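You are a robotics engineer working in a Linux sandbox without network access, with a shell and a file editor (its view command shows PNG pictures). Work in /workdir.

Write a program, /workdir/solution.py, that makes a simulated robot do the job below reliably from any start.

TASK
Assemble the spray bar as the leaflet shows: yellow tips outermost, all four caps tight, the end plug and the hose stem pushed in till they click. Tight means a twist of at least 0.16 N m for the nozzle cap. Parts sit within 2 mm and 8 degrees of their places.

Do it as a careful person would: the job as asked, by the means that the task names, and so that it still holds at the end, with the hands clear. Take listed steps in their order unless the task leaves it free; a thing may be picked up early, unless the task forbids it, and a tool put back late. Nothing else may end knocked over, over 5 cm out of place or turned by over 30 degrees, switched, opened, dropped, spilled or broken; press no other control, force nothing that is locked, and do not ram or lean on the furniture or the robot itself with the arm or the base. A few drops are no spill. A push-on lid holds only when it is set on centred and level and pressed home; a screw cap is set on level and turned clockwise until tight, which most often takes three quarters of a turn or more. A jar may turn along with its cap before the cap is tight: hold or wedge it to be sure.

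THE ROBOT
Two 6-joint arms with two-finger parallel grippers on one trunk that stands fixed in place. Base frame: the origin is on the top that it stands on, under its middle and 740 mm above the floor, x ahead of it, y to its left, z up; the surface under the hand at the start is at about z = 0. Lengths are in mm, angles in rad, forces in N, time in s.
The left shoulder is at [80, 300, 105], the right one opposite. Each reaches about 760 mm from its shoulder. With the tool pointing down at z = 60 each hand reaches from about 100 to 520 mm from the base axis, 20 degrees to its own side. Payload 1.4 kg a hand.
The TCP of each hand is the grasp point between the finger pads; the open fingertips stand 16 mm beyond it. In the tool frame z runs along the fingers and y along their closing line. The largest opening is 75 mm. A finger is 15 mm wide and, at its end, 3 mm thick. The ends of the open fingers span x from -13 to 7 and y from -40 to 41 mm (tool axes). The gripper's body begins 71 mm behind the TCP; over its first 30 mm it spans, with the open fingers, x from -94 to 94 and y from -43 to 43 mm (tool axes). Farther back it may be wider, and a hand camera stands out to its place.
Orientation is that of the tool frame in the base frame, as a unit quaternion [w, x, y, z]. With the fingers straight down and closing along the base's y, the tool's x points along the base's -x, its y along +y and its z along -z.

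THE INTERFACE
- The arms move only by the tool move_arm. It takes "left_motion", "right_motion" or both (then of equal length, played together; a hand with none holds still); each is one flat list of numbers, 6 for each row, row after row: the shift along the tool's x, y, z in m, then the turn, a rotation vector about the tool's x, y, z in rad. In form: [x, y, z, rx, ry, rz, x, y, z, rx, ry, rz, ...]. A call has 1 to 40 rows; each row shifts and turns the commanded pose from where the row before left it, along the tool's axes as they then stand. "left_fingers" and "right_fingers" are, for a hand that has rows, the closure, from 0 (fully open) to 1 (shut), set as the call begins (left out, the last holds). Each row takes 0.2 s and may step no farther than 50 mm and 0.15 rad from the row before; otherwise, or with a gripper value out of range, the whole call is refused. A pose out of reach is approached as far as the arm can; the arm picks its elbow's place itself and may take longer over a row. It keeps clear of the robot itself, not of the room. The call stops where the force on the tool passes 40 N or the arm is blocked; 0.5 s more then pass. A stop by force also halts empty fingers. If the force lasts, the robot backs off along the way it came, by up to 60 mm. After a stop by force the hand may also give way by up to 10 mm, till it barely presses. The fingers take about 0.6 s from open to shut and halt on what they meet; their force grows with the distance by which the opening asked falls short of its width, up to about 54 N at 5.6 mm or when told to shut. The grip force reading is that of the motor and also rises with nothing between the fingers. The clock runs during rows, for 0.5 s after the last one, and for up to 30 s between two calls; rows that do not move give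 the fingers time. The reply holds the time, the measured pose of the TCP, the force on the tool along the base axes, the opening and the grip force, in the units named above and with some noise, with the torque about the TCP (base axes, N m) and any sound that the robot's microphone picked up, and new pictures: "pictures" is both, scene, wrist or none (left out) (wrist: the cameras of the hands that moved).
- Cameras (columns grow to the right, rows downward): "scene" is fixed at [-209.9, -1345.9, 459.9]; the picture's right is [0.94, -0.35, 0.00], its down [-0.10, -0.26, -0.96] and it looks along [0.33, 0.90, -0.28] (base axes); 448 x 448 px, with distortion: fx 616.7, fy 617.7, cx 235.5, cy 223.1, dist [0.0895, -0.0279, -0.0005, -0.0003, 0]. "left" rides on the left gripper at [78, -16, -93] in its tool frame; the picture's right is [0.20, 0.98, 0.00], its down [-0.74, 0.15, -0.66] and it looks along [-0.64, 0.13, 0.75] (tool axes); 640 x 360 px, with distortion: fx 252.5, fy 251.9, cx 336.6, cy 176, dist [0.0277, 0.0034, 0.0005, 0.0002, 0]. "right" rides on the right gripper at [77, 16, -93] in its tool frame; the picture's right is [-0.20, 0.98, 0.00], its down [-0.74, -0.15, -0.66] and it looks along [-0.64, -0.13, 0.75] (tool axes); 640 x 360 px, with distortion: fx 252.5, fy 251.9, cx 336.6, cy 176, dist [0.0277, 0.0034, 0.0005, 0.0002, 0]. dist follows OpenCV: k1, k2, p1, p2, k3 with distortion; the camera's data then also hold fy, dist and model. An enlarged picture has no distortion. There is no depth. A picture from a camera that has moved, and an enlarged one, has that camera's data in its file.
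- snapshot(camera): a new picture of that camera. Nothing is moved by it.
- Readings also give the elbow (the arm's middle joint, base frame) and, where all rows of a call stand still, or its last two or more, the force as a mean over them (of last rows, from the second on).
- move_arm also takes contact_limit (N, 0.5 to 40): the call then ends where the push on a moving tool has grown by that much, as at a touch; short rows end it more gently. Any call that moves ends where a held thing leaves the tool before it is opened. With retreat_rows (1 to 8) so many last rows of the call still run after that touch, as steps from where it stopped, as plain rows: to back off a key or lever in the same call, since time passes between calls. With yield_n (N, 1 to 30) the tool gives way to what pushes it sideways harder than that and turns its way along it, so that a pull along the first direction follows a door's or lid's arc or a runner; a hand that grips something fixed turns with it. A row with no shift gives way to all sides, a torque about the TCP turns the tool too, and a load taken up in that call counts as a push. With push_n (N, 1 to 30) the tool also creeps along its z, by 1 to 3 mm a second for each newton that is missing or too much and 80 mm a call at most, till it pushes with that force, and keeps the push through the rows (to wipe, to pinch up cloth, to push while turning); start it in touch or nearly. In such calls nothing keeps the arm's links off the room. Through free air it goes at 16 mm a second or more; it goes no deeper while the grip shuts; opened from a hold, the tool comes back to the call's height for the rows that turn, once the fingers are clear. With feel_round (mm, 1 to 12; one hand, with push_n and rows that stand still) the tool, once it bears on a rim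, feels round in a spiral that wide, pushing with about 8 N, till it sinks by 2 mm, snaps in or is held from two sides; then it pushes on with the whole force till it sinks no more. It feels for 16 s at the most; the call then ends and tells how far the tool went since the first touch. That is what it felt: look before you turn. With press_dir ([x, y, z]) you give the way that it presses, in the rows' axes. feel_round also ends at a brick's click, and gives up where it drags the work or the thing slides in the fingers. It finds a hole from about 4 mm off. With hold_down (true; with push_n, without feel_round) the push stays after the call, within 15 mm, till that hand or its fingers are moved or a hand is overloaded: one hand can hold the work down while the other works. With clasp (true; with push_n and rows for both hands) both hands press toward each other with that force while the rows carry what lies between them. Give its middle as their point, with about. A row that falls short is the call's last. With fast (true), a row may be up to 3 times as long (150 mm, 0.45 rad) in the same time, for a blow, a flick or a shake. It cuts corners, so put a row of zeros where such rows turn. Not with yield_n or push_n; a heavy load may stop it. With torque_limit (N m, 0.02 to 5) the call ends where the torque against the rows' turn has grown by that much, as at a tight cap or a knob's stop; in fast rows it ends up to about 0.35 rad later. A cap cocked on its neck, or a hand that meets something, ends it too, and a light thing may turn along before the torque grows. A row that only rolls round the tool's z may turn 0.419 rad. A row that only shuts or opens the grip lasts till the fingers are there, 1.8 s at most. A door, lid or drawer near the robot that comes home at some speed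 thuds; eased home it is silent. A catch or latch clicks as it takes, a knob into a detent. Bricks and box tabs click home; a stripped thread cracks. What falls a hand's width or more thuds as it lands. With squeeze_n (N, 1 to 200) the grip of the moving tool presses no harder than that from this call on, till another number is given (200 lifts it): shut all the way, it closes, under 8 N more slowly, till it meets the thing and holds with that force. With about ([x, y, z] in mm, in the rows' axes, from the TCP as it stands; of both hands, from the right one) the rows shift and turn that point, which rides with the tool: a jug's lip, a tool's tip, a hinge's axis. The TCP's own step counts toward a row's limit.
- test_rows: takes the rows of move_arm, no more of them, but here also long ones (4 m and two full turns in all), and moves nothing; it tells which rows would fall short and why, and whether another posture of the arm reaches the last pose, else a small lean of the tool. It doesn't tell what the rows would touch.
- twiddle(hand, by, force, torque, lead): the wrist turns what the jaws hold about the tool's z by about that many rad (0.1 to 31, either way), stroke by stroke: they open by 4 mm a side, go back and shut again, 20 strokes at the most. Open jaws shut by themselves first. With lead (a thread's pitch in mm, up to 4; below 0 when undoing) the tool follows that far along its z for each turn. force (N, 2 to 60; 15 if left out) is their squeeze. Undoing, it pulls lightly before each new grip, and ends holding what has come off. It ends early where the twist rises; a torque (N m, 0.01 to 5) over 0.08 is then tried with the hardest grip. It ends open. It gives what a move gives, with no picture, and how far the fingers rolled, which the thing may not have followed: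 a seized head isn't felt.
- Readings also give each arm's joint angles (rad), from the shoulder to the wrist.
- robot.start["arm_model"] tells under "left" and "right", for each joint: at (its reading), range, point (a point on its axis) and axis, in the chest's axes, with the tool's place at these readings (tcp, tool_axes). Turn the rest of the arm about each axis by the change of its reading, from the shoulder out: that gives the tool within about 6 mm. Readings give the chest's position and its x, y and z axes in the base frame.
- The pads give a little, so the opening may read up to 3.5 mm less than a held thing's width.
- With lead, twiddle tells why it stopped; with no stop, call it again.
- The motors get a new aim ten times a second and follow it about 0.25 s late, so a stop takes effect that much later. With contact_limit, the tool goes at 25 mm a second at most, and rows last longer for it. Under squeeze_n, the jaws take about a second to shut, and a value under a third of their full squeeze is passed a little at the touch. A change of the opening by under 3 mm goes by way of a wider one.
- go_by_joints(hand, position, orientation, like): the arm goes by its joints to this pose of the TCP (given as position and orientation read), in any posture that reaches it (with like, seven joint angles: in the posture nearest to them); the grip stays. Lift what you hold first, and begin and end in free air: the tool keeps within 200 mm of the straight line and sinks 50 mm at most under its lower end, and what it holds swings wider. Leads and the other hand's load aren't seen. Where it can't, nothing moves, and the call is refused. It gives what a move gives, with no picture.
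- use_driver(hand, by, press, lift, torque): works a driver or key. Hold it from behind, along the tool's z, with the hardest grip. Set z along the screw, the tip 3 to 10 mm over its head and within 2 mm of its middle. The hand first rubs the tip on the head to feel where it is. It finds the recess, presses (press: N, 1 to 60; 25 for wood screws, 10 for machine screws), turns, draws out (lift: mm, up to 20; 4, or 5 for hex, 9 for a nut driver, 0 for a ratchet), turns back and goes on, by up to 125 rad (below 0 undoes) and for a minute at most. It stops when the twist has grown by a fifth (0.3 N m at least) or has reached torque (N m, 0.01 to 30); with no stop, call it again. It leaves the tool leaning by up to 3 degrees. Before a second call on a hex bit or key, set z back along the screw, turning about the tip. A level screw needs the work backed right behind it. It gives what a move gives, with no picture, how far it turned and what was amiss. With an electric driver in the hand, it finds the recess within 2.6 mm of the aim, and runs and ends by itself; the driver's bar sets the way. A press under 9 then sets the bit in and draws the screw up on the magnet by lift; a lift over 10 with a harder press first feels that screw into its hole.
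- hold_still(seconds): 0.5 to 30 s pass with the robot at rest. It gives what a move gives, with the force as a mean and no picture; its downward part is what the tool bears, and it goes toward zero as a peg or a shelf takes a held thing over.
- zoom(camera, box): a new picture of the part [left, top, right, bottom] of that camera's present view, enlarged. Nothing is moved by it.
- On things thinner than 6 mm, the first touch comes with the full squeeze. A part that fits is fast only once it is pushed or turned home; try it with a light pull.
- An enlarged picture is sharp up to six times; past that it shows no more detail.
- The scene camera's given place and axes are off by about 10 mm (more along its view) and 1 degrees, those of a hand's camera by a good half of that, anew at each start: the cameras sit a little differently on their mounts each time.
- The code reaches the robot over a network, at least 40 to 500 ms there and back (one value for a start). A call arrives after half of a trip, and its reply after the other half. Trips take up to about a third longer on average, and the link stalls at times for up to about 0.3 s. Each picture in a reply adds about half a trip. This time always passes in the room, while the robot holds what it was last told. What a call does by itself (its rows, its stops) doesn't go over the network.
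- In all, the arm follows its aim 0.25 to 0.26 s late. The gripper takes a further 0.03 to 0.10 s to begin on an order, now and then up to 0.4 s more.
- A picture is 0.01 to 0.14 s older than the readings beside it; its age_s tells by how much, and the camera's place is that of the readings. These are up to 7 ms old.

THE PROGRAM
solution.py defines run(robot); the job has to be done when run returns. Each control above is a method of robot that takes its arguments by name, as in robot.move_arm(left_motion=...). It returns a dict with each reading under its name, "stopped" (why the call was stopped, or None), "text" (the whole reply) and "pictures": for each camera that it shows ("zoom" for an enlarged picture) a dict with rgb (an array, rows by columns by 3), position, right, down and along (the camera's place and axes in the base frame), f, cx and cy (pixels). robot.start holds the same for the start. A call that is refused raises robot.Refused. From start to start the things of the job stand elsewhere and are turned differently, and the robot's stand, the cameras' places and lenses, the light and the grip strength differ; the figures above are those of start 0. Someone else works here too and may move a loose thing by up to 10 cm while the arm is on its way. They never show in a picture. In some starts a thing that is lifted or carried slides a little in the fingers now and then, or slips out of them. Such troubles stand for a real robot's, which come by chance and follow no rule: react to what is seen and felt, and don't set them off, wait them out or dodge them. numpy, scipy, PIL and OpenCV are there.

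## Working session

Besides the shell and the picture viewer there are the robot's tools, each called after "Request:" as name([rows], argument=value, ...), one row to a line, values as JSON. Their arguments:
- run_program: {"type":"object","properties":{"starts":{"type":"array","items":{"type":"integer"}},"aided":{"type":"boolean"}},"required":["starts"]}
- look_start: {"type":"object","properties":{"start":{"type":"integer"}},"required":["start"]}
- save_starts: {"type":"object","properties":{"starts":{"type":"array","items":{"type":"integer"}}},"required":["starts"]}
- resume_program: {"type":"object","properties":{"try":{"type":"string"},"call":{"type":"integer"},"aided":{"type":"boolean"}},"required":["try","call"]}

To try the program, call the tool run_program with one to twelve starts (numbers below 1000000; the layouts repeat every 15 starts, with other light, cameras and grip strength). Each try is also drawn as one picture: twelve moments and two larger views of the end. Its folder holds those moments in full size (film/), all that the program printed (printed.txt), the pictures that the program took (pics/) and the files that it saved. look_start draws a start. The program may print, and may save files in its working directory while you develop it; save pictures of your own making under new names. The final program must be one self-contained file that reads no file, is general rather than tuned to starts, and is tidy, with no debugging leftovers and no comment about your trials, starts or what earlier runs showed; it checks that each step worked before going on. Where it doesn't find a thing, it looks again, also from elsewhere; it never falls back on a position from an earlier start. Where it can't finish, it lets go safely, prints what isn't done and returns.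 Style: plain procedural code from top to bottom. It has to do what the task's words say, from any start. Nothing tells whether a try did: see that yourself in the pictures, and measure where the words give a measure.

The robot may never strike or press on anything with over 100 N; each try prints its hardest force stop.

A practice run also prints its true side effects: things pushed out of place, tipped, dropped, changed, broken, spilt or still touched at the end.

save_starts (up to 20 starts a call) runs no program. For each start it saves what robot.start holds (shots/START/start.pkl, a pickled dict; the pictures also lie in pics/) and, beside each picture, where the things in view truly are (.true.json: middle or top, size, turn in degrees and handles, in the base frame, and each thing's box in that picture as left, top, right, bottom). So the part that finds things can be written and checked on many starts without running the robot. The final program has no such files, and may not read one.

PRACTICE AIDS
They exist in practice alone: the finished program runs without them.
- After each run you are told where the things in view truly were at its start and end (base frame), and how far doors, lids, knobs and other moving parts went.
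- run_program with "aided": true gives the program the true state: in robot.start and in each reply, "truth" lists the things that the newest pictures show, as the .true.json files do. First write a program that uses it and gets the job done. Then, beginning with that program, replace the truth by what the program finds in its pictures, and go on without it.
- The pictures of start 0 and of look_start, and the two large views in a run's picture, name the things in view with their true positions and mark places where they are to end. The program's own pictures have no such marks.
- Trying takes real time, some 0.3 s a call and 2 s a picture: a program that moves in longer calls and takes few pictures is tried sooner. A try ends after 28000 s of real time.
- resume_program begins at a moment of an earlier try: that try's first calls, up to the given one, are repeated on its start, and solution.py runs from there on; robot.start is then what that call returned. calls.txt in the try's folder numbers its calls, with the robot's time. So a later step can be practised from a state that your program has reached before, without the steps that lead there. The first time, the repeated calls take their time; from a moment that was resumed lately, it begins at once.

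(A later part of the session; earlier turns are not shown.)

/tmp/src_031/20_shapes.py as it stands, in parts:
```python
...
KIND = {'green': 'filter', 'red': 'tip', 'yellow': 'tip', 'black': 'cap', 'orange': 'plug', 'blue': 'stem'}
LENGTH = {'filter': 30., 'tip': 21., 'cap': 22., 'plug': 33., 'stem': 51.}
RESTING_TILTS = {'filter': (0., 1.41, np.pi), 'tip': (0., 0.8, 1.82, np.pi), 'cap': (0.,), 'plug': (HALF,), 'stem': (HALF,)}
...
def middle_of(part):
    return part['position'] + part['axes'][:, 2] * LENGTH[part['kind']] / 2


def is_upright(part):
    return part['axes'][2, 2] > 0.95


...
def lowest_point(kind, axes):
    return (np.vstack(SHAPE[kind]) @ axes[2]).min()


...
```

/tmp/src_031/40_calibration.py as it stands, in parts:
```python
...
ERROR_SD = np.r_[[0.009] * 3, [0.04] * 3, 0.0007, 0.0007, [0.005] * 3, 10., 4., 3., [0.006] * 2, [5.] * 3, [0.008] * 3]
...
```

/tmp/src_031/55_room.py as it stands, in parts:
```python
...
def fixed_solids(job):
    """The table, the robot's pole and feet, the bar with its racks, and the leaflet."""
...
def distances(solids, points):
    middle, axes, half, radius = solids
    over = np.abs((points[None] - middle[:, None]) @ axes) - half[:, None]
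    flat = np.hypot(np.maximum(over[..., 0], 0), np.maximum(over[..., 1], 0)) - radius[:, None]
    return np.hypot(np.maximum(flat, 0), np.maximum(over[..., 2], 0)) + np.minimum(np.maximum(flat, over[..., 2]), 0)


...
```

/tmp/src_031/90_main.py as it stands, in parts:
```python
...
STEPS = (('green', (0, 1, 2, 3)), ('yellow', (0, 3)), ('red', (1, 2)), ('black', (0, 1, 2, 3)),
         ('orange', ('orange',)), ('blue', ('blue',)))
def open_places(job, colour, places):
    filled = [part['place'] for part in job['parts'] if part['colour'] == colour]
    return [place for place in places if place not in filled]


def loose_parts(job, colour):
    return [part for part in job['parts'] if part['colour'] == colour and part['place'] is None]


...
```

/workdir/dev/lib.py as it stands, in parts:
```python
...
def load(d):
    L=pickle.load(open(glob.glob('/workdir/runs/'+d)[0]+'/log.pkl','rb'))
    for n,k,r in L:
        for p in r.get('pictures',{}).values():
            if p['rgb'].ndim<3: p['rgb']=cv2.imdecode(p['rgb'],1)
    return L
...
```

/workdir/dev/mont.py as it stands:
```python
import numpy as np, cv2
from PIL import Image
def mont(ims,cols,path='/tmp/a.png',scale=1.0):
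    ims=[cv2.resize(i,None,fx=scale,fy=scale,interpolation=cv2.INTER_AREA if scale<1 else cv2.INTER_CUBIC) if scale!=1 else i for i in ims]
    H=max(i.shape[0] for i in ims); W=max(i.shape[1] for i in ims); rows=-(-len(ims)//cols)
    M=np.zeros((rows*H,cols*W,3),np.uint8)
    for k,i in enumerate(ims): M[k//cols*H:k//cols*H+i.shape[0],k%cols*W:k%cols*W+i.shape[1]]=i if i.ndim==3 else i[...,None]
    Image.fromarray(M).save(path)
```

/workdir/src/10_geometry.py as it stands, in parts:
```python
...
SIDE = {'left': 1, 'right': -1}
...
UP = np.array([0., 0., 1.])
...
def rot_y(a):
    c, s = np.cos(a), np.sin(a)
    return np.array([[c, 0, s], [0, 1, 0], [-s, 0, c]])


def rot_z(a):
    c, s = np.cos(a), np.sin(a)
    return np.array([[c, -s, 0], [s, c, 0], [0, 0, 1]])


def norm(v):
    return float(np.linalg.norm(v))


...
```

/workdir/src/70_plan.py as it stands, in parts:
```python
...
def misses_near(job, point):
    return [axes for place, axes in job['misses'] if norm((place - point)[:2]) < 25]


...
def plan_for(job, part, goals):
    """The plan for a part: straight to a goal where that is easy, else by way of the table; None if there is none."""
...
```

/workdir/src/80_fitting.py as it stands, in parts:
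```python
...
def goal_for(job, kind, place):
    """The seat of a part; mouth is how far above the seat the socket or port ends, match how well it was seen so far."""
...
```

Request:
run_program(starts=[41,26,11,42], aided=true)

```text
start 41: the program ran to its end; ended at 181 s after 79 calls; force stops 0; side effects: none; picture: runs/032_start41/film.png
truly, at the start (base frame, mm): tip filter middle [272.0, 323.0, 15.0], turned 14.0 degrees; spray tip middle [146.0, 304.0, 11.0], turned 169.0 degrees; tip filter middle [39.0, 583.0, 15.0], turned 95.0 degrees; tip filter middle [270.0, 361.0, 15.0], turned -118.0 degrees; spray tip middle [164.0, 0.0, 11.0], turned -44.0 degrees; tip filter middle [291.0, 150.0, 15.0], turned -106.0 degrees; spray tip middle [255.0, 258.0, 11.0], turned -157.0 degrees; nozzle cap middle [96.0, 631.0, 11.0], turned -12.0 degrees; nozzle cap middle [347.0, 529.0, 11.0], turned -127.0 degrees; nozzle cap middle [67.0, 110.0, 11.0], turned -45.0 degrees; nozzle cap middle [450.0, 34.0, 11.0], turned -67.0 degrees; end plug middle [458.0, 631.0, 10.0], turned -116.0 degrees; hose stem middle [365.0, 76.0, 10.0], turned 146.0 degrees; clogged screen middle [410.0, -340.0, 25.0], turned -90.0 degrees; blue ring nut middle [320.0, -340.0, 9.0], turned -90.0 degrees; spray bar leaflet middle [580.0, 347.0, 133.0], turned -80.0 degrees
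truly, at the end (base frame, mm): tip filter middle [272.0, 323.0, 15.0], turned 14.0 degrees; spray tip middle [146.0, 304.0, 11.0], turned 169.0 degrees; tip filter middle [39.0, 583.0, 15.0], turned 95.0 degrees; spray tip middle [237.0, 65.0, 11.0], turned 36.0 degrees; tip filter middle [270.0, 361.0, 15.0], turned -118.0 degrees; spray tip middle [164.0, 0.0, 11.0], turned -44.0 degrees; tip filter middle [291.0, 150.0, 15.0], turned -106.0 degrees; spray tip middle [255.0, 258.0, 11.0], turned -157.0 degrees; nozzle cap middle [96.0, 631.0, 11.0], turned -12.0 degrees; nozzle cap middle [347.0, 529.0, 11.0], turned -127.0 degrees; nozzle cap middle [67.0, 110.0, 11.0], turned -45.0 degrees; nozzle cap middle [450.0, 34.0, 11.0], turned -67.0 degrees; end plug middle [340.0, 510.0, 40.0], turned 0.0 degrees; hose stem middle [340.0, 161.0, 40.0], turned 0.0 degrees; clean screen middle [230.0, -630.0, 25.0], turned -90.0 degrees; clear strainer dome middle [230.0, -360.0, 29.0], turned -90.0 degrees
True

start 26: the program ran to its end; ended at 171 s after 72 calls; force stops 0; side effects: none; picture: runs/032_start26/film.png
truly, at the start (base frame, mm): tip filter middle [272.0, 323.0, 15.0], turned 14.0 degrees; spray tip middle [146.0, 304.0, 11.0], turned 169.0 degrees; tip filter middle [39.0, 583.0, 15.0], turned 95.0 degrees; spray tip middle [237.0, 65.0, 11.0], turned 36.0 degrees; tip filter middle [270.0, 361.0, 15.0], turned -118.0 degrees; spray tip middle [164.0, 0.0, 11.0], turned -44.0 degrees; tip filter middle [291.0, 150.0, 15.0], turned -106.0 degrees; spray tip middle [255.0, 258.0, 11.0], turned -157.0 degrees; nozzle cap middle [96.0, 631.0, 11.0], turned -12.0 degrees; nozzle cap middle [347.0, 529.0, 11.0], turned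 -127.0 degrees; nozzle cap middle [67.0, 110.0, 11.0], turned -45.0 degrees; end plug middle [458.0, 631.0, 10.0], turned -116.0 degrees; hose stem middle [365.0, 76.0, 10.0], turned 146.0 degrees; clogged screen middle [410.0, -340.0, 25.0], turned -90.0 degrees; blue ring nut middle [320.0, -340.0, 9.0], turned -90.0 degrees; spray bar leaflet middle [580.0, 347.0, 133.0], turned -80.0 degrees
truly, at the end (base frame, mm): tip filter middle [272.0, 323.0, 15.0], turned 14.0 degrees; spray tip middle [146.0, 304.0, 11.0], turned 169.0 degrees; tip filter middle [39.0, 583.0, 15.0], turned 95.0 degrees; spray tip middle [237.0, 65.0, 11.0], turned 36.0 degrees; tip filter middle [270.0, 361.0, 15.0], turned -118.0 degrees; spray tip middle [164.0, 0.0, 11.0], turned -44.0 degrees; tip filter middle [291.0, 150.0, 15.0], turned -106.0 degrees; spray tip middle [255.0, 258.0, 11.0], turned -157.0 degrees; nozzle cap middle [96.0, 631.0, 11.0], turned -12.0 degrees; nozzle cap middle [347.0, 529.0, 11.0], turned -127.0 degrees; nozzle cap middle [67.0, 110.0, 11.0], turned -45.0 degrees; nozzle cap middle [450.0, 34.0, 11.0], turned -67.0 degrees; end plug middle [340.0, 510.0, 40.0], turned 0.0 degrees; hose stem middle [340.0, 161.0, 40.0], turned 0.0 degrees; clean screen middle [230.0, -630.0, 25.0], turned -90.0 degrees; clear strainer dome middle [230.0, -360.0, 29.0], turned -90.0 degrees
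True

start 11: the program ran to its end; ended at 176 s after 76 calls; force stops 0; side effects: none; picture: runs/032_start11/film.png
truly, at the start (base frame, mm): tip filter middle [272.0, 323.0, 15.0], turned 14.0 degrees; spray tip middle [146.0, 304.0, 11.0], turned 169.0 degrees; tip filter middle [39.0, 583.0, 15.0], turned 95.0 degrees; spray tip middle [237.0, 65.0, 11.0], turned 36.0 degrees; tip filter middle [270.0, 361.0, 15.0], turned -118.0 degrees; spray tip middle [164.0, 0.0, 11.0], turned -44.0 degrees; tip filter middle [291.0, 150.0, 15.0], turned -106.0 degrees; spray tip middle [255.0, 258.0, 11.0], turned -157.0 degrees; nozzle cap middle [96.0, 631.0, 11.0], turned -12.0 degrees; nozzle cap middle [347.0, 529.0, 11.0], turned -127.0 degrees; nozzle cap middle [67.0, 110.0, 11.0], turned -45.0 degrees; nozzle cap middle [450.0, 34.0, 11.0], turned -67.0 degrees; end plug middle [458.0, 631.0, 10.0], turned -116.0 degrees; hose stem middle [365.0, 76.0, 10.0], turned 146.0 degrees; clogged screen middle [410.0, -340.0, 25.0], turned -90.0 degrees; blue ring nut middle [320.0, -340.0, 9.0], turned -90.0 degrees
truly, at the end (base frame, mm): tip filter middle [272.0, 323.0, 15.0], turned 14.0 degrees; spray tip middle [146.0, 304.0, 11.0], turned 169.0 degrees; tip filter middle [39.0, 583.0, 15.0], turned 95.0 degrees; spray tip middle [237.0, 65.0, 11.0], turned 36.0 degrees; tip filter middle [270.0, 361.0, 15.0], turned -118.0 degrees; spray tip middle [164.0, 0.0, 11.0], turned -44.0 degrees; tip filter middle [291.0, 150.0, 15.0], turned -106.0 degrees; spray tip middle [255.0, 258.0, 11.0], turned -157.0 degrees; nozzle cap middle [96.0, 631.0, 11.0], turned -12.0 degrees; nozzle cap middle [347.0, 529.0, 11.0], turned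 -127.0 degrees; nozzle cap middle [67.0, 110.0, 11.0], turned -45.0 degrees; nozzle cap middle [450.0, 34.0, 11.0], turned -67.0 degrees; end plug middle [340.0, 510.0, 40.0], turned 0.0 degrees; hose stem middle [340.0, 161.0, 40.0], turned 1.0 degrees; clean screen middle [230.0, -630.0, 25.0], turned -90.0 degrees; red scrap tray middle [370.0, -690.0, 18.0], turned -90.0 degrees
True

start 42: the program ran to its end; ended at 273 s after 103 calls; force stops 0; side effects: none; picture: runs/032_start42/film.png
truly, at the start (base frame, mm): tip filter middle [282.0, 205.0, 15.0], turned -30.0 degrees; spray tip middle [229.0, -93.0, 15.0], turned -100.0 degrees; tip filter middle [274.0, 151.0, 15.0], turned -1.0 degrees; spray tip middle [138.0, -21.0, 11.0], turned 13.0 degrees; tip filter middle [165.0, 46.0, 15.0], turned -36.0 degrees; spray tip middle [402.0, 64.0, 11.0], turned -60.0 degrees; tip filter middle [454.0, -49.0, 15.0], turned 133.0 degrees; spray tip middle [161.0, 250.0, 11.0], turned -22.0 degrees; nozzle cap middle [435.0, 326.0, 11.0], turned -106.0 degrees; nozzle cap middle [440.0, 135.0, 11.0], turned 101.0 degrees; nozzle cap middle [94.0, -115.0, 11.0], turned 40.0 degrees; nozzle cap middle [312.0, -189.0, 11.0], turned -147.0 degrees; end plug middle [355.0, 340.0, 10.0], turned -130.0 degrees; hose stem middle [315.0, -64.0, 10.0], turned 168.0 degrees; clogged screen middle [410.0, -540.0, 25.0], turned -90.0 degrees; spray bar leaflet middle [603.0, 121.0, 133.0], turned -88.0 degrees
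truly, at the end (base frame, mm): tip filter middle [282.0, 205.0, 15.0], turned -30.0 degrees; spray tip middle [229.0, -93.0, 15.0], turned -100.0 degrees; tip filter middle [274.0, 151.0, 15.0], turned -1.0 degrees; spray tip middle [138.0, -21.0, 11.0], turned 13.0 degrees; tip filter middle [165.0, 46.0, 15.0], turned -36.0 degrees; spray tip middle [402.0, 64.0, 11.0], turned -60.0 degrees; tip filter middle [454.0, -49.0, 15.0], turned 133.0 degrees; spray tip middle [161.0, 250.0, 11.0], turned -22.0 degrees; nozzle cap middle [435.0, 326.0, 11.0], turned -106.0 degrees; nozzle cap middle [440.0, 135.0, 11.0], turned 101.0 degrees; nozzle cap middle [94.0, -115.0, 11.0], turned 40.0 degrees; nozzle cap middle [312.0, -189.0, 11.0], turned -147.0 degrees; end plug middle [340.0, 310.0, 40.0], turned 180.0 degrees; hose stem middle [340.0, -39.0, 40.0], turned 180.0 degrees; clear strainer dome middle [230.0, -560.0, 29.0], turned -90.0 degrees; blue ring nut middle [320.0, -540.0, 9.0], turned -90.0 degrees
True
```

```bash
cd /workdir; python dev/ports.py '032_*' | cut -c1-200; cat runs/032_start42/notes.txt | cut -c1-170 | sed -n 7,70p
```

```text
032_start11 oran l 6.02 1.72 w19.3 [-1. 17.  0.] [-0.7 0. 0.4] | SNAP 4 2.5
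032_start11 blue l 0.0 1.46 w21.7 [ -1. -16.   0.] [-0.9 0. -0.2] | 4 SNAP 7 2.5
032_start26 oran l 6.02 1.71 w20.2 [ 1. 18.  0.] [ 0.5 -0. | SNAP 4 2.5
032_start26 blue l 0.0 1.46 w21.9 [  0. -17.   0.] [-0. 0. 0.2] | 4 SNAP 7 2.5
032_start41 oran l 6.02 1.72 w19.5 [ 0. 17. -1.] [-0.1 0. -0.3] | 4 SNAP 7 2.5
032_start41 blue l 0.0 1.46 w22.2 [ -1. -17.   0.] [-0.4 0. 0.6] | 4 SNAP 7 POP 2.5 SNAP 10 2.5
032_start42 oran l 3.4 -1.67 w19.1 [ 0. 18.  1.] [-0.1 0. 0. | 4 SNAP 7 2.5
032_start42 blue r 3.14 -1.23 w22.0 [  0. -21.  -2.] [-0.3 0. -0.7] | 4 SNAP 7 2.5
20 PLAN orange [350.2 335.    8.2] [1. 0. 0.] False 0.0
23  examined (array([344.7, 291.6,   6. ]), array([0., 1., 0.]), 0.7) []
23 PLAN orange [344.7 291.6   6. ] [0. 1. 0.] (3.2, 'left', 0.0, 0.98, 'orange', array([350.5, 286.2,  40. ])) 0.6
26  examined (array([333.5, 297.4,  13.8]), array([ 0.6, -0.8,  0. ]), 0.2) []
26 MISS
26 LOST None
47 green 4 [(array([292., 198.,  26.]), 10), (array([174.,  40.,  27.]), 10), (array([283., 144.,  26.]), 9), (array([460., -56.,  26.]), 7)]
47 yellow 2 [(array([236., -97.,  15.]), 11), (array([172., 245.,  12.]), 7)]
47 red 2 [(array([146., -26.,  11.]), 9), (array([410.,  57.,  11.]), 6)]
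47 black 4 [(array([ 319., -195.,   11.]), 10.0), (array([445., 319.,  11.]), 10.0), (array([ 103., -119.,   11.]), 10.0), (array([445., 129.,  11.]), 9.9), (array([ 97.,
47 orange 1 [(array([341., 398.,   9.]), 10)]
47 blue 1 [(array([322., -69.,  10.]), 14)]
47 PLAN orange [324.2 397.8   9.5] [1. 0. 0.] False 0.0
50  examined (array([336.2, 380.3,   9.4]), array([ 0.2,  1. , -0. ]), 1.0) [('d plug', [329, 403, 10], 90)]
50 PLAN orange [336.2 380.3   9.4] [ 0.2  1.  -0. ] (3.4, 'left', 3.4, -1.67, 'orange', array([350.5, 286.2,  40. ])) 0.9
53  examined (array([331.8, 378.8,   9.3]), array([0.2, 1. , 0. ]), 1.0) [('d plug', [329, 403, 10], 90)]
55   pick miss [ 0.1 -0.1 -0.4]
57   at grip [-0.1  0.1 -1.4]
58   gripped 19.1 25.6 [-6.2 -0.  10. ]
62   held [-0.2  0.4 -1.5] [ -0.1   0.8 -13.9] 1.0 41
62   goal [349.  286.6  40.5] 1.0 36 26
62   aside [ 1.7 -0.   3.1] gap 17.7 askew 0.6 facing 0.74
64   held [ 0.1 -0.  -0.1] [ 0.1 -0.   0.3] 1.0 41
64   goal [348.9 286.1  40.4] 1.0 24 1
64   aside [-0.7  0.   1.2] gap 4.9 askew 0.1 facing 0.7
66   held [-0.1  0.   0.1] [-0.  -0.3 -0.7] 0.97 39
66   goal [348.9 286.   40.4] 1.0 28 1
66   aside [ 1. -0. -0.] gap 5.7 askew 0.6 facing 0.71
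68   held [-0.  0.  0.] [-0.1 -0.  -0. ] 0.97 39
68   goal [349.  285.7  40.1] 1.0 26 1
68   aside [-0.1  0.   0. ] gap 4.5 askew 0.1 facing 0.71
70   press 4 [  0.7 -18.1  -2.1] [-1.8  0.  -0.5] [0.3, 1.2, -0.4]
71    >> ['heard: snap']
71   press 7 [  0.7 -19.9  -1.8] [-1.  -0.  -0.1] [0.5, 8.5, -1.6]
72   press 2.5 [  0.4 -19.3  -1.7] [-0.6  0.  -0.1] [1.0, 4.2, -0.7]
75   seated True [-0.2 -0.9 -0.8] [('d plug', [340, 310, 40], 90)]
75 PLAN blue [296.4 -69.5   9.9] [1. 0. 0.] False 0.0
79  examined (array([311.6, -44.1,  10.1]), array([ 0.4, -0.9, -0. ]), 0.87) [('e stem', [315, -64, 10], 90)]
79 PLAN blue [311.6 -44.1  10.1] [ 0.4 -0.9 -0. ] (3.4, 'right', 3.14, -1.23, 'blue', array([347.9, -20.6,  40. ])) 1.2
82  examined (array([309.8, -44.2,  10. ]), array([ 0.4, -0.9, -0. ]), 0.98) [('e stem', [315, -64, 10], 90)]
84   pick miss [-0.4 -0.8 -1.1]
86   at grip [ 0.5 -0.1  0.4]
87   gripped 22.0 27.3 [-3.3  0.  10.9]
91   held [-0.5  0.6 -0.8] [ 0.  -0.4 -4.4] 0.92 60
91   goal [345.8 -20.2  41.6] 1.0 26 26
91   aside [ 0.5 -0.   4.2] gap 19.0 askew 0.2 facing 0.9
93   held [ 0.1  0.  -0. ] [ 0.  -0.1 -0.3] 0.9 57
93   goal [345.9 -20.   41.3] 1.0 23 1
93   aside [ 1.7 -0.   0.9] gap 4.2 askew 0.2 facing 0.9
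95   held [ 0.1  0.1 -0.1] [-0.1 -0.1  0.4] 0.89 57
95   goal [345.9 -19.6  41.1] 1.0 27 1
95   aside [-0.3  0.  -0.7] gap 6.6 askew 0.1 facing 0.9
97   press 4 [ 0.3 12.2  1.5] [-0.4  0.2 -0. ] [-0.1, -3.6, 0.8]
98    >> ['heard: snap']
98   press 7 [ 0.5 23.   1.8] [ 1.5 -0.3  0.8] [-1.1, -4.8, 0.8]
99   press 2.5 [ 0.3 22.6  1.9] [-0.2 -0.1  0.2] [-0.3, -4.2, 0.6]
102   seated True [ 0.8  2.5 -0.3] [('e stem', [340, -39, 40], 90)]
```

```bash
cd /workdir; ls shots | head -30; python - <<'E'
import json,glob,numpy as np
for s in range(15):
    T={}
    for f in glob.glob(f'/workdir/runs/*_start{s}/log.pkl')+glob.glob(f'/workdir/runs/*_start{s+15}/log.pkl')+glob.glob(f'/workdir/runs/*_start{s+30}/log.pkl'):
        pass
    print(s, [f.split('/')[3] for k in range(0,90,15) for f in sorted(glob.glob(f'/workdir/runs/02[1357]_start{s+k}/job.pkl'))])
E
```

```text
0
1
10
11
12
13
14
2
3
4
5
6
7
8
9
0 ['021_start15', '023_start30']
1 ['023_start31', '025_start46']
2 ['023_start32', '025_start47']
3 ['023_start33', '025_start48', '027_start48']
4 ['023_start34', '027_start49']
5 ['023_start35', '025_start50', '027_start50']
6 ['021_start21', '023_start21', '023_start36', '023_start51']
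7 ['021_start22', '023_start37', '025_start52']
8 ['021_start23', '023_start38', '027_start53']
9 ['023_start39', '025_start54', '027_start54']
10 ['025_start40']
11 ['021_start26', '025_start41', '027_start41']
12 ['021_start27', '025_start42', '027_start42']
13 ['021_start28', '025_start43', '027_start43']
14 ['021_start29', '025_start44']
```

```bash
cd /workdir; cat > /tmp/lay.py <<'E'
exec(open('/workdir/dev/lib.py').read())
import matplotlib
E
cat > /tmp/lay.py <<'E'
exec(open('/workdir/dev/lib.py').read())
runs={0:'023_start30',1:'023_start31',2:'023_start32',3:'023_start33',4:'023_start34',5:'023_start35',6:'023_start36',7:'023_start37',8:'023_start38',9:'023_start39',10:'025_start40',11:'027_start41',12:'027_start42',13:'027_start43',14:'025_start44'}
im=np.full((1000,1500,3),255,np.uint8); out={}
for s,d in runs.items():
    L=pickle.load(open('/workdir/runs/'+d+'/log.pkl','rb')); job=pickle.load(open('/workdir/runs/'+d+'/job.pkl','rb'))
    T={}
    for n,k,r in L[:21]:
        for t in r.get('truth',[]): T[t['name']+str(np.round(np.array(t['centre'])/5))]=t
    by=job['bar'][0][1]; ang=np.degrees(np.arctan2(job['bar'][1][1,0],job['bar'][1][0,0]))
    P=[t for t in T.values() if t['name'] in('tip filter','spray tip','nozzle cap','end plug','hose stem')]
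    lf=[t for t in T.values() if 'leaflet' in t['name']]
    print(s,'bar',job['bar'][0][:2].round(),round(ang,1),len(P),'leaf',lf and (np.round(lf[0]['centre']),lf[0].get('turn')),'x',min(t['centre'][0] for t in P),max(t['centre'][0] for t in P),'dy',round(min(t['centre'][1] for t in P)-by),round(max(t['centre'][1] for t in P)-by),[(t['name'],t['tilt']) for t in P if t['tilt']>5 and t['name'][-4:] not in('plug','stem')])
    out[s]=(job['bar'],P)
    for t in P:
        c={'tip filter':(0,160,0),'spray tip':(0,0,255),'nozzle cap':(0,0,0),'end plug':(0,128,255),'hose stem':(255,0,0)}[t['name']]
        cv2.circle(im,(int(750-(t['centre'][1]-by)*1.5),int(900-t['centre'][0]*1.5)),6,c,-1)
pickle.dump(out,open('/tmp/lay.pkl','wb')); cv2.imwrite('/tmp/m.png',im)
print(P[0])
E
python /tmp/lay.py
```

```text
0 bar [ 350. -206.] 0.5 14 leaf (array([ 603., -139.,  133.]), None) x 119.0 432.0 dy -362 411 [('spray tip', 104)]
1 bar [ 340. -256.] 0.3 14 leaf (array([ 582., -248.,  133.]), None) x 73.0 435.0 dy -382 298 []
2 bar [ 340. -158.] 0.1 14 leaf (array([ 566., -284.,  133.]), None) x 71.0 403.0 dy -344 302 []
3 bar [332. -61.] -0.1 14 leaf (array([ 589., -100.,  133.]), None) x 7.0 434.0 dy -332 248 []
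4 bar [338. -59.] 0.1 14 leaf (array([595., -92., 133.]), None) x 31.0 457.0 dy -382 317 []
5 bar [ 343. -157.] 0.5 14 leaf (array([ 606., -246.,  133.]), None) x 75.0 466.0 dy -343 405 []
6 bar [339.  44.] 0.1 14 leaf (array([595.,  68., 133.]), None) x 37.0 480.0 dy -408 275 []
7 bar [332. -59.] -0.2 14 leaf (array([610., -17., 133.]), None) x 61.0 510.0 dy -353 344 []
8 bar [ 339. -209.] -0.0 14 leaf (array([ 581., -223.,  133.]), None) x 45.0 520.0 dy -340 336 [('tip filter', 81), ('spray tip', 104)]
9 bar [339. -62.] -0.2 14 leaf (array([595.,  48., 133.]), None) x 115.0 417.0 dy -390 402 []
10 bar [343.  38.] -0.3 14 leaf (array([611.,  84., 133.]), None) x 118.0 517.0 dy -363 385 []
11 bar [332. 340.] -0.0 14 leaf (array([580., 347., 133.]), None) x 39.0 458.0 dy -340 291 []
12 bar [349. 133.] -0.5 14 leaf (array([603., 121., 133.]), None) x 94.0 454.0 dy -322 207 []
13 bar [ 342. -158.] 0.2 14 leaf (array([579., -75., 133.]), None) x 127.0 441.0 dy -373 388 []
14 bar [ 335. -210.] 0.2 14 leaf (array([ 604., -208.,  133.]), None) x 171.0 473.0 dy -355 321 []
{'name': 'tip filter', 'centre': [274.0, -138.0, 15.0], 'size': [18.0, 17.0, 30.0], 'yaw': 85.0, 'tilt': 0, 'foot_top_z': [0.0, 30.0]}
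```

View /tmp/m.png

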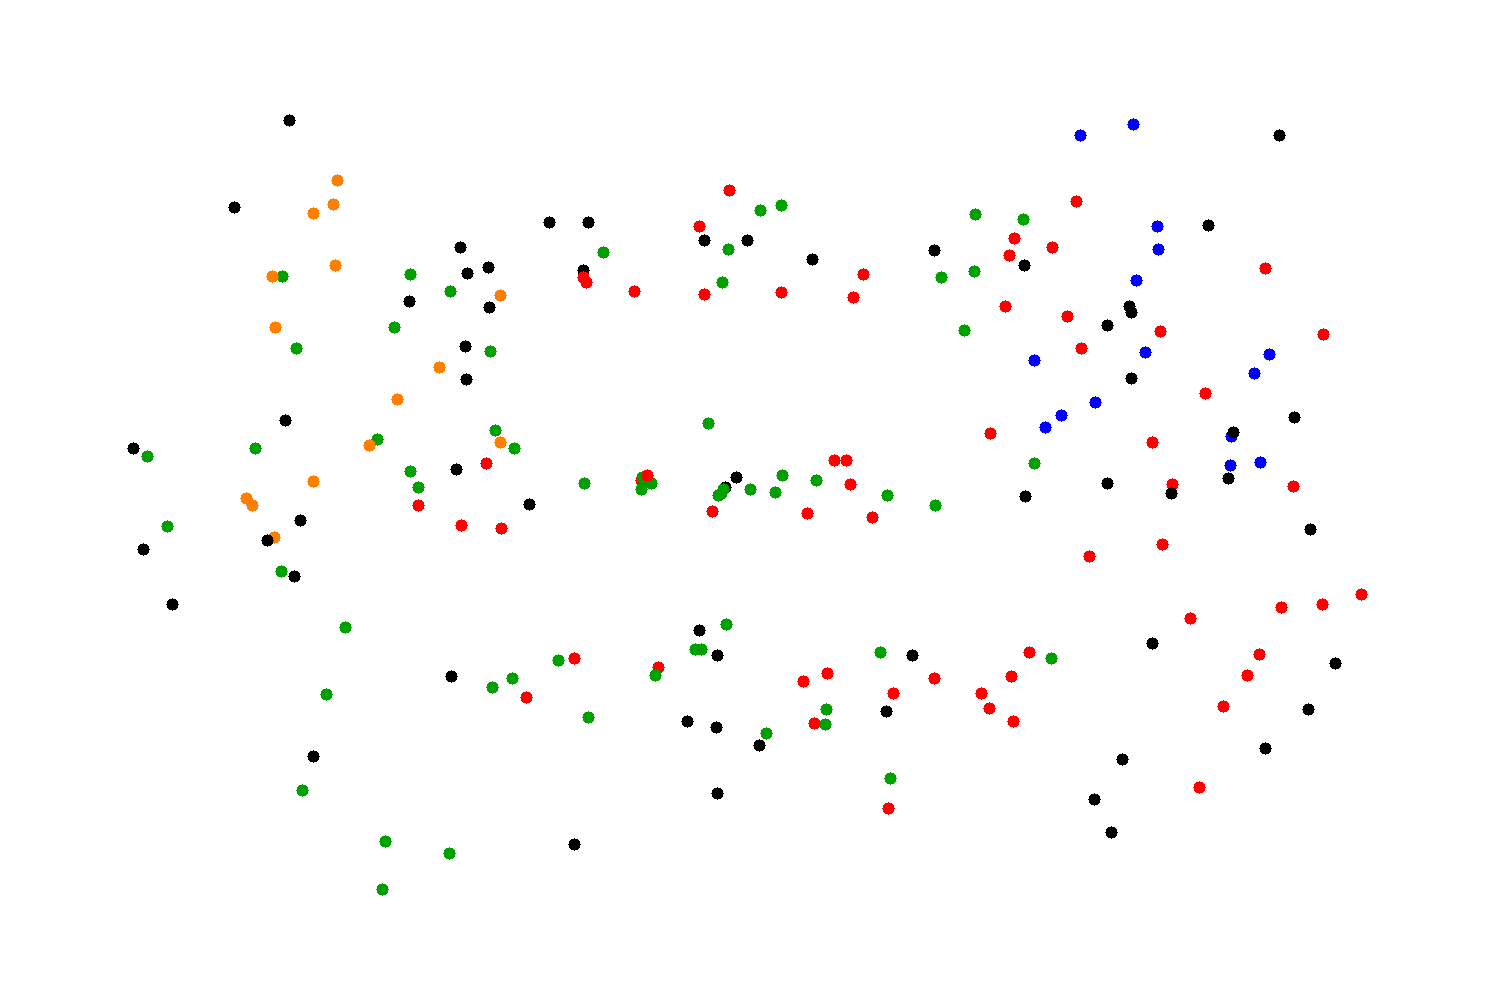

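```bash
cd /workdir; python - <<'E'
import pickle,numpy as np
out=pickle.load(open('/tmp/lay.pkl','rb'))
R=[];S=[];F=[];Pole=[]
for s,(bar,P) in out.items():
    C=np.array([t['centre'][:2] for t in P])
    d=np.linalg.norm(C[:,None]-C,axis=2)+np.eye(len(C))*999
    S.append(d.min().round())
    f=np.min([np.linalg.norm(C-[60,y],axis=1) for y in(300,-300)],0); F+=list(f); Pole+=list(np.linalg.norm(C,axis=1))
print(S); print(np.sort(F).round()[:12],np.sort(F).round()[-12:]); print(np.sort(Pole).round()[:10],np.sort(Pole).round()[-10:])
E
cat > dev/simplan.py <<'E'
exec(open('/workdir/dev/lib.py').read())
out=pickle.load(open('/tmp/lay.pkl','rb'))
pool={}
for s,(bar,P) in out.items():
    for t in P: pool.setdefault(t['name'],[]).append((t['centre'][0],t['centre'][1]-bar[0][1]))
base=pickle.load(open('/workdir/runs/027_start41/job.pkl','rb'))
is_allowed=lambda job,hand,position,axes: position[0]>60 or abs(position[1])>200 or axes[0,2]<0.1
NAME={'filter':'tip filter','tip':'spray tip','cap':'nozzle cap','plug':'end plug','stem':'hose stem'}
def make(rng):
    by=rng.uniform(-350,350); job=dict(base,parts=[],misses=[],refused={h:[] for h in SIDE},held={h:None for h in SIDE})
    job['errors']={h:base['errors'][h]*0+rng.normal(size=len(ERROR_SD))*ERROR_SD*0.7 for h in SIDE}
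    job['bar']=(np.array([340,by,0.]),np.eye(3)); job['leaflet']=(np.array([rng.uniform(480,520),by+rng.uniform(-110,110),0]),rot_z(rng.uniform(-.18,.18))@rot_y(0.6))
    solids=[np.array(c) for c in zip(*fixed_solids(job)[1:])]
    for colour,places in STEPS:
        kind=KIND[colour]
        for _ in places:
            while True:
                x,dy=pool[NAME[kind]][rng.integers(len(pool[NAME[kind]]))]; p=np.array([x,by+dy,0])+np.r_[rng.normal(size=2)*12,0]
                f=min(norm(p[:2]-[60,y]) for y in(300,-300))
                if 95<f<545 and norm(p)>115 and all(norm(p[:2]-middle_of(q)[:2])>36 for q in job['parts']) and distances(solids,(p+8*UP)[None]).min()>(22 if kind in('filter','tip') else 30): break
            tilt=RESTING_TILTS[kind][0]
            if kind=='filter' and rng.random()<0.04: tilt=1.41
            if kind=='tip' and rng.random()<0.06: tilt=1.82
            axes=rot_z(rng.uniform(0,6.28))@rot_y(tilt)
            pos=(p-axes[:,2]*LENGTH[kind]/2)*[1,1,0]-lowest_point(kind,axes)*UP
            job['parts'].append(dict(kind=kind,colour=colour,position=pos,axes=axes,known=True,place=None))
    return job
if __name__=='__main__':
  for seed in range(int(sys.argv[1]),int(sys.argv[2])):
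    job=make(np.random.default_rng(seed)); rep=[]; t0=time.time()
    for colour,places in STEPS:
        for n in range(len(places)+8):
            free=open_places(job,colour,places)
            if not free: break
            part=max(loose_parts(job,colour),key=lambda p: abs(p['position'][1]-job['bar'][0][1])-200*len(misses_near(job,middle_of(p))))
            plan=plan_for(job,part,[goal_for(job,KIND[colour],pl) for pl in free])
            if not plan:
                rep.append(f"NONE {colour} {middle_of(part).round()} z{part['axes'][:,2].round(1)}"); job['misses'].append((middle_of(part),np.eye(3)))
                if len(misses_near(job,middle_of(part)))>1: part.update(place=free[0],position=goal_for(job,KIND[colour],free[0])['position'],axes=goal_for(job,KIND[colour],free[0])['axes'])
                continue
            g=plan['goal']
            if plan['cost']>11: rep.append(f"{colour} {plan['cost']:.0f} {middle_of(part)[:2].round()}{'' if is_upright(part) else 'L'}{'>t' if g['place'] is None else ''}")
            part.update(position=g['position'],axes=g['axes'],place=g['place'])
        if open_places(job,colour,places): rep.append('LOOP '+colour)
    print(seed,'bar',round(job['bar'][0][1]),round(time.time()-t0),rep,flush=True)
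E
(OMP_NUM_THREADS=1 timeout 560 python dev/simplan.py 0 40 > /tmp/sp0.txt 2>&1 &) ; OMP_NUM_THREADS=1 timeout 560 python dev/simplan.py 40 80 > /tmp/sp1.txt 2>&1; cat /tmp/sp0.txt /tmp/sp1.txt | cut -c1-330
```

```text
[np.float64(62.0), np.float64(60.0), np.float64(46.0), np.float64(61.0), np.float64(45.0), np.float64(48.0), np.float64(69.0), np.float64(67.0), np.float64(103.0), np.float64(57.0), np.float64(64.0), np.float64(38.0), np.float64(55.0), np.float64(54.0), np.float64(47.0)]
[ 86.  91. 103. 104. 113. 114. 118. 122. 128. 128. 129. 134.] [452. 459. 464. 464. 465. 467. 471. 472. 476. 479. 502. 518.]
[ 84. 116. 118. 121. 122. 129. 131. 134. 139. 140.] [633. 638. 645. 650. 654. 655. 656. 661. 668. 780.]
0 bar 96 31 []
1 bar 8 44 []
2 bar -167 28 []
3 bar -290 24 []
4 bar 310 37 []
5 bar 214 30 []
6 bar 27 25 []
7 bar 88 37 []
8 bar -121 23 []
9 bar 259 22 []
10 bar 319 40 []
11 bar -260 40 []
12 bar -174 46 []
13 bar 255 26 []
14 bar 232 29 []
15 bar 135 36 []
16 bar 47 29 []
40 bar 161 41 []
41 bar 318 44 []
42 bar 192 70 []
43 bar 107 25 []
44 bar -264 40 []
45 bar 51 32 []
46 bar 284 31 []
47 bar 169 29 []
48 bar -79 31 []
49 bar -96 23 []
50 bar 201 118 []
51 bar 310 22 []
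52 bar 81 25 []
53 bar -342 25 []
```

```bash
cd /workdir; grep -n '.\{121,\}' src/*.py | grep -v '# DEV' | cut -c1-200; python - <<'E'
import ast,re,glob
src=''.join(l for f in sorted(glob.glob('/workdir/src/*.py')) for l in open(f) if not l.rstrip().endswith('# DEV'))
t=ast.parse(src)
defs=[]
for n in t.body:
    if isinstance(n,ast.FunctionDef): defs.append(n.name)
    elif isinstance(n,ast.Assign):
        for x in ast.walk(n.targets[0]):
            if isinstance(x,ast.Name): defs.append(x.id)
loads=[x.id for x in ast.walk(t) if isinstance(x,ast.Name) and isinstance(x.ctx,ast.Load)]
print('unused',[d for d in defs if d not in loads]); print('once',[d for d in defs if loads.count(d)==1])
print('dup',[d for d in set(defs) if defs.count(d)>1])
for f in t.body:
    if isinstance(f,ast.FunctionDef):
        L={x.id for x in ast.walk(f) if isinstance(x,ast.Name) and isinstance(x.ctx,ast.Load)}
        S={x.id for x in ast.walk(f) if isinstance(x,ast.Name) and isinstance(x.ctx,ast.Store)}|{a.arg for a in f.args.args}
        if S-L-{'_'}: print(f.name,'unused locals',S-L-{'_'})
        if S&set(defs): print(f.name,'shadows',S&set(defs))
# default args never overridden
calls={}
for c in ast.walk(t):
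    if isinstance(c,ast.Call) and isinstance(c.func,ast.Name): calls.setdefault(c.func.id,[]).append(c)
for f in t.body:
    if isinstance(f,ast.FunctionDef) and f.args.defaults:
        A=[a.arg for a in f.args.args]
        for i in range(len(A)-len(f.args.defaults),len(A)):
            used=[len(c.args)>i or any(k.arg==A[i] for k in c.keywords) or any(isinstance(a,ast.Starred) for a in c.args) for c in calls.get(f.name,[])]
            if not any(used): print(f.name,A[i],'never given')
            elif all(used): print(f.name,A[i],'always given')
keys=re.findall(r"\['([a-z_ ]+)'\]|\.get\('([a-z_ ]+)'",src); keys={a or b for a,b in keys}
made={k.arg for c in ast.walk(t) if isinstance(c,ast.Call) and (getattr(c.func,'id','')=='dict' or getattr(c.func,'attr','')=='update') for k in c.keywords if k.arg}
print('keys never read',made-keys)
E
```

```text
src/20_shapes.py:33:    'tip': [round_piece((2.6, 0), (3.45, 0.85), (3.45, 6)), round_piece((8.4, 5.9), (8.75, 6.25), (8.75, 8.5), (8.4, 8.85)),
src/20_shapes.py:38:    'stem': [round_piece((4.75, 0), (5.92, 1.2), (5.92, 13)), hexagon(13, 33), round_piece((5.1, 33), (5.6, 46), (4.6, 51))]}
src/20_shapes.py:46:RESTING_TILTS = {'filter': (0., 1.41, np.pi), 'tip': (0., 0.8, 1.82, np.pi), 'cap': (0.,), 'plug': (HALF,), 'stem': (HALF,)}
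src/30_pictures.py:135:                falls.append(np.clip(fall / np.clip(np.percentile(fall, 70), 0.004, 0.03) * 3, 0, 1) ** 2 * (fall > 0.002))
src/45_map.py:67:    near = (np.linalg.norm(places[:, None] - places, axis=2) < reach) & [[a['colour'] == b['colour'] for a in spots] for b in spots]
src/50_motion.py:45:        excess = max(np.linalg.norm(rows[:, :3], axis=1).max() / 0.045, np.linalg.norm(rows[:, 3:], axis=1).max() / 0.14)
src/50_motion.py:76:                centre=np.array([picture['cx'], picture['cy']], float), dist=np.array(picture.get('dist', np.zeros(5)), float))
src/55_room.py:77:        cuts = [a + (b - a) * da / (da - db) for a, da in zip(corners, depth) for b, db in zip(corners, depth) if da > 0 > db]
src/55_room.py:146:        ways += [[start, (first + last) / 2, goal], [start, last, goal], [start, first, goal], [start, first, last, goal]]
src/62_find.py:37:    brass = [mark['position'] for mark in job['marks'] if mark['colour'] == 'brass' and abs(mark['position'][2] - 64) < 12]
src/62_find.py:76:        post(job['bar'][0] + job['bar'][1] @ place, np.eye(3), 18, -14, 26) for place in [*SOCKET_PLACES, *PORT_PLACES.values()]))]
src/62_find.py:87:        if within_station(job, place) and all(norm(place - other) > 16 for colour, other, _ in found if colour == group[0]['colour']):
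src/62_find.py:100:    core, rim = (cv2.filter2D(dark, -1, np.float32(ring / ring.sum())) for ring in (radius < 13, (radius > 22) & (radius < 29)))
src/65_identify.py:89:        return np.clip(sample(dark, pixels - step * normals) - sample(dark, pixels + step * normals) - 0.06, -0.1, 0.1).sum()
src/65_identify.py:113:    fits = [fit_shape(view, body, spot, np.eye(3), 4., 0.005, 2.5, hiding) for spot in cap_spots(view, place * [1, 1, 0], hiding)]
src/65_identify.py:127:    view = view_past(job, hand, place + (LENGTH[part['kind']] / 2 + 6) * np.vstack([np.eye(3), -np.eye(3)]), 16., place, part)
src/65_identify.py:129:    fit = cap_pose(view, place, fingers) if part['kind'] == 'cap' else coloured_pose(view, part['colour'], place, fingers)
src/65_identify.py:144:    view = view_past(job, hand, np.vstack(placed(SHAPE[part['kind']], part['position'], part['axes'])), 6., middle_of(part), part)
src/70_plan.py:168:                    total += best_setting(job, solids, hand, part['kind'], goal, in_hand_for(part, spin, lean), least)[0]
src/70_plan.py:169:                    best = min(best, dict(cost=total, hand=hand, spin=spin, lean=lean, goal=goal), key=lambda p: p['cost'])
src/70_plan.py:182:                position = (spot - axes[:, 2] * LENGTH[part['kind']] / 2) * [1, 1, 0] - lowest_point(part['kind'], axes) * UP
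src/70_plan.py:204:        seconds += sorted((cost + min(best_setting(job, solids, hand, kind, goal, in_hand, least)[0] for goal in goals), hand, lean)
src/70_plan.py:209:        onward = min([cost + best_pick(job, solids, hand, there, lean, least)[0] for cost, hand, lean in seconds if cost < np.inf]
src/80_fitting.py:15:    """The seat of a part; mouth is how far above the seat the socket or port ends, match how well it was seen so far."""
src/90_main.py:54:    if change > 0.2 or norm(middle_of(part) - middle_of(thought)) > 9 or (part['kind'] == 'cap' and not thought['known']):
src/90_main.py:86:        near = (part['position'] - goal['position']) @ goal['out'] < 3.5 and norm(part['position'] - goal['position']) < 7
src/90_main.py:107:        part = max(loose, key=lambda p: abs(p['position'][1] - job['bar'][0][1]) - 200 * len(misses_near(job, middle_of(p))) + 900 * p['known'])
src/90_main.py:109:        plan = (part['known'] or is_upright(part)) and plan_for(job, part, [goal_for(job, KIND[colour], place) for place in free])
src/90_main.py:122:    return dict(robot=robot, reply=start, rounds=0, lens={}, marks=[], parts=[], misses=[], bar=None, lost=False, clicked=False,
src/90_main.py:140:    undone = [f'{colour} {KIND[colour]} at {place}' for colour, places in STEPS for place in open_places(job, colour, places)]
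src/90_main.py:141:    undone += [f"{part['kind']} at {part['place']} is not sure to be home" for part in job['parts'] if part.get('faulty')]
unused ['run']
once ['DOWN', 'FILTER_BODY', 'SOCKET_NECK', 'PORT', 'PORT_PIPE', 'PORT_NOSE', 'white_of', 'find_edges', 'camera_slopes', 'rough_errors', 'sighting', 'mark_of', 'measure_mount', 'camera_now', 'close_up', 'part_solids', 'clearance', 'hidden_by', 'finger_balls', 'FINGER_BALLS', 'BODY_BALLS', 'DETOURS', 'way_clearance', 'RAISED', 'digest', 'calibrate', 'past_fingers', 'find_bar', 'find_leaflet', 'hits', 'coloured_parts', 'dark_parts', 'supposed_part', 'map_station', 'pointing', 'patch_near', 'mesh_evidence', 'orifice_fits', 'coloured_pose', 'with_wings', 'cap_spots', 'cap_pose', 'grip_cost', 'plan_move', 'plan_relay', 'plan_for', 'take', 'measure_held', 'put_aside', 'CAP_TWIST', 'LEAST_TURN', 'STIFFNESS', 'LIGHT_PUSH', 'TOO_NEAR', 'goal_for', 'look_at_both', 'is_clear', 'update_seat', 'line_up', 'set_in', 'click_in', 'insert', 'seen_at_seat', 'take_back', 'grip_again', 'reach_round', 'screw_down', 'look_closer', 'fetch', 'deliver', 'fill', 'new_job', 'assemble', 'report']
dup []
run_up shadows {'travel'}
tool_axes lean always given
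fit_shape reach always given
fit_shape hiding always given
close_up border always given
travel opening always given
keys never read set()
```

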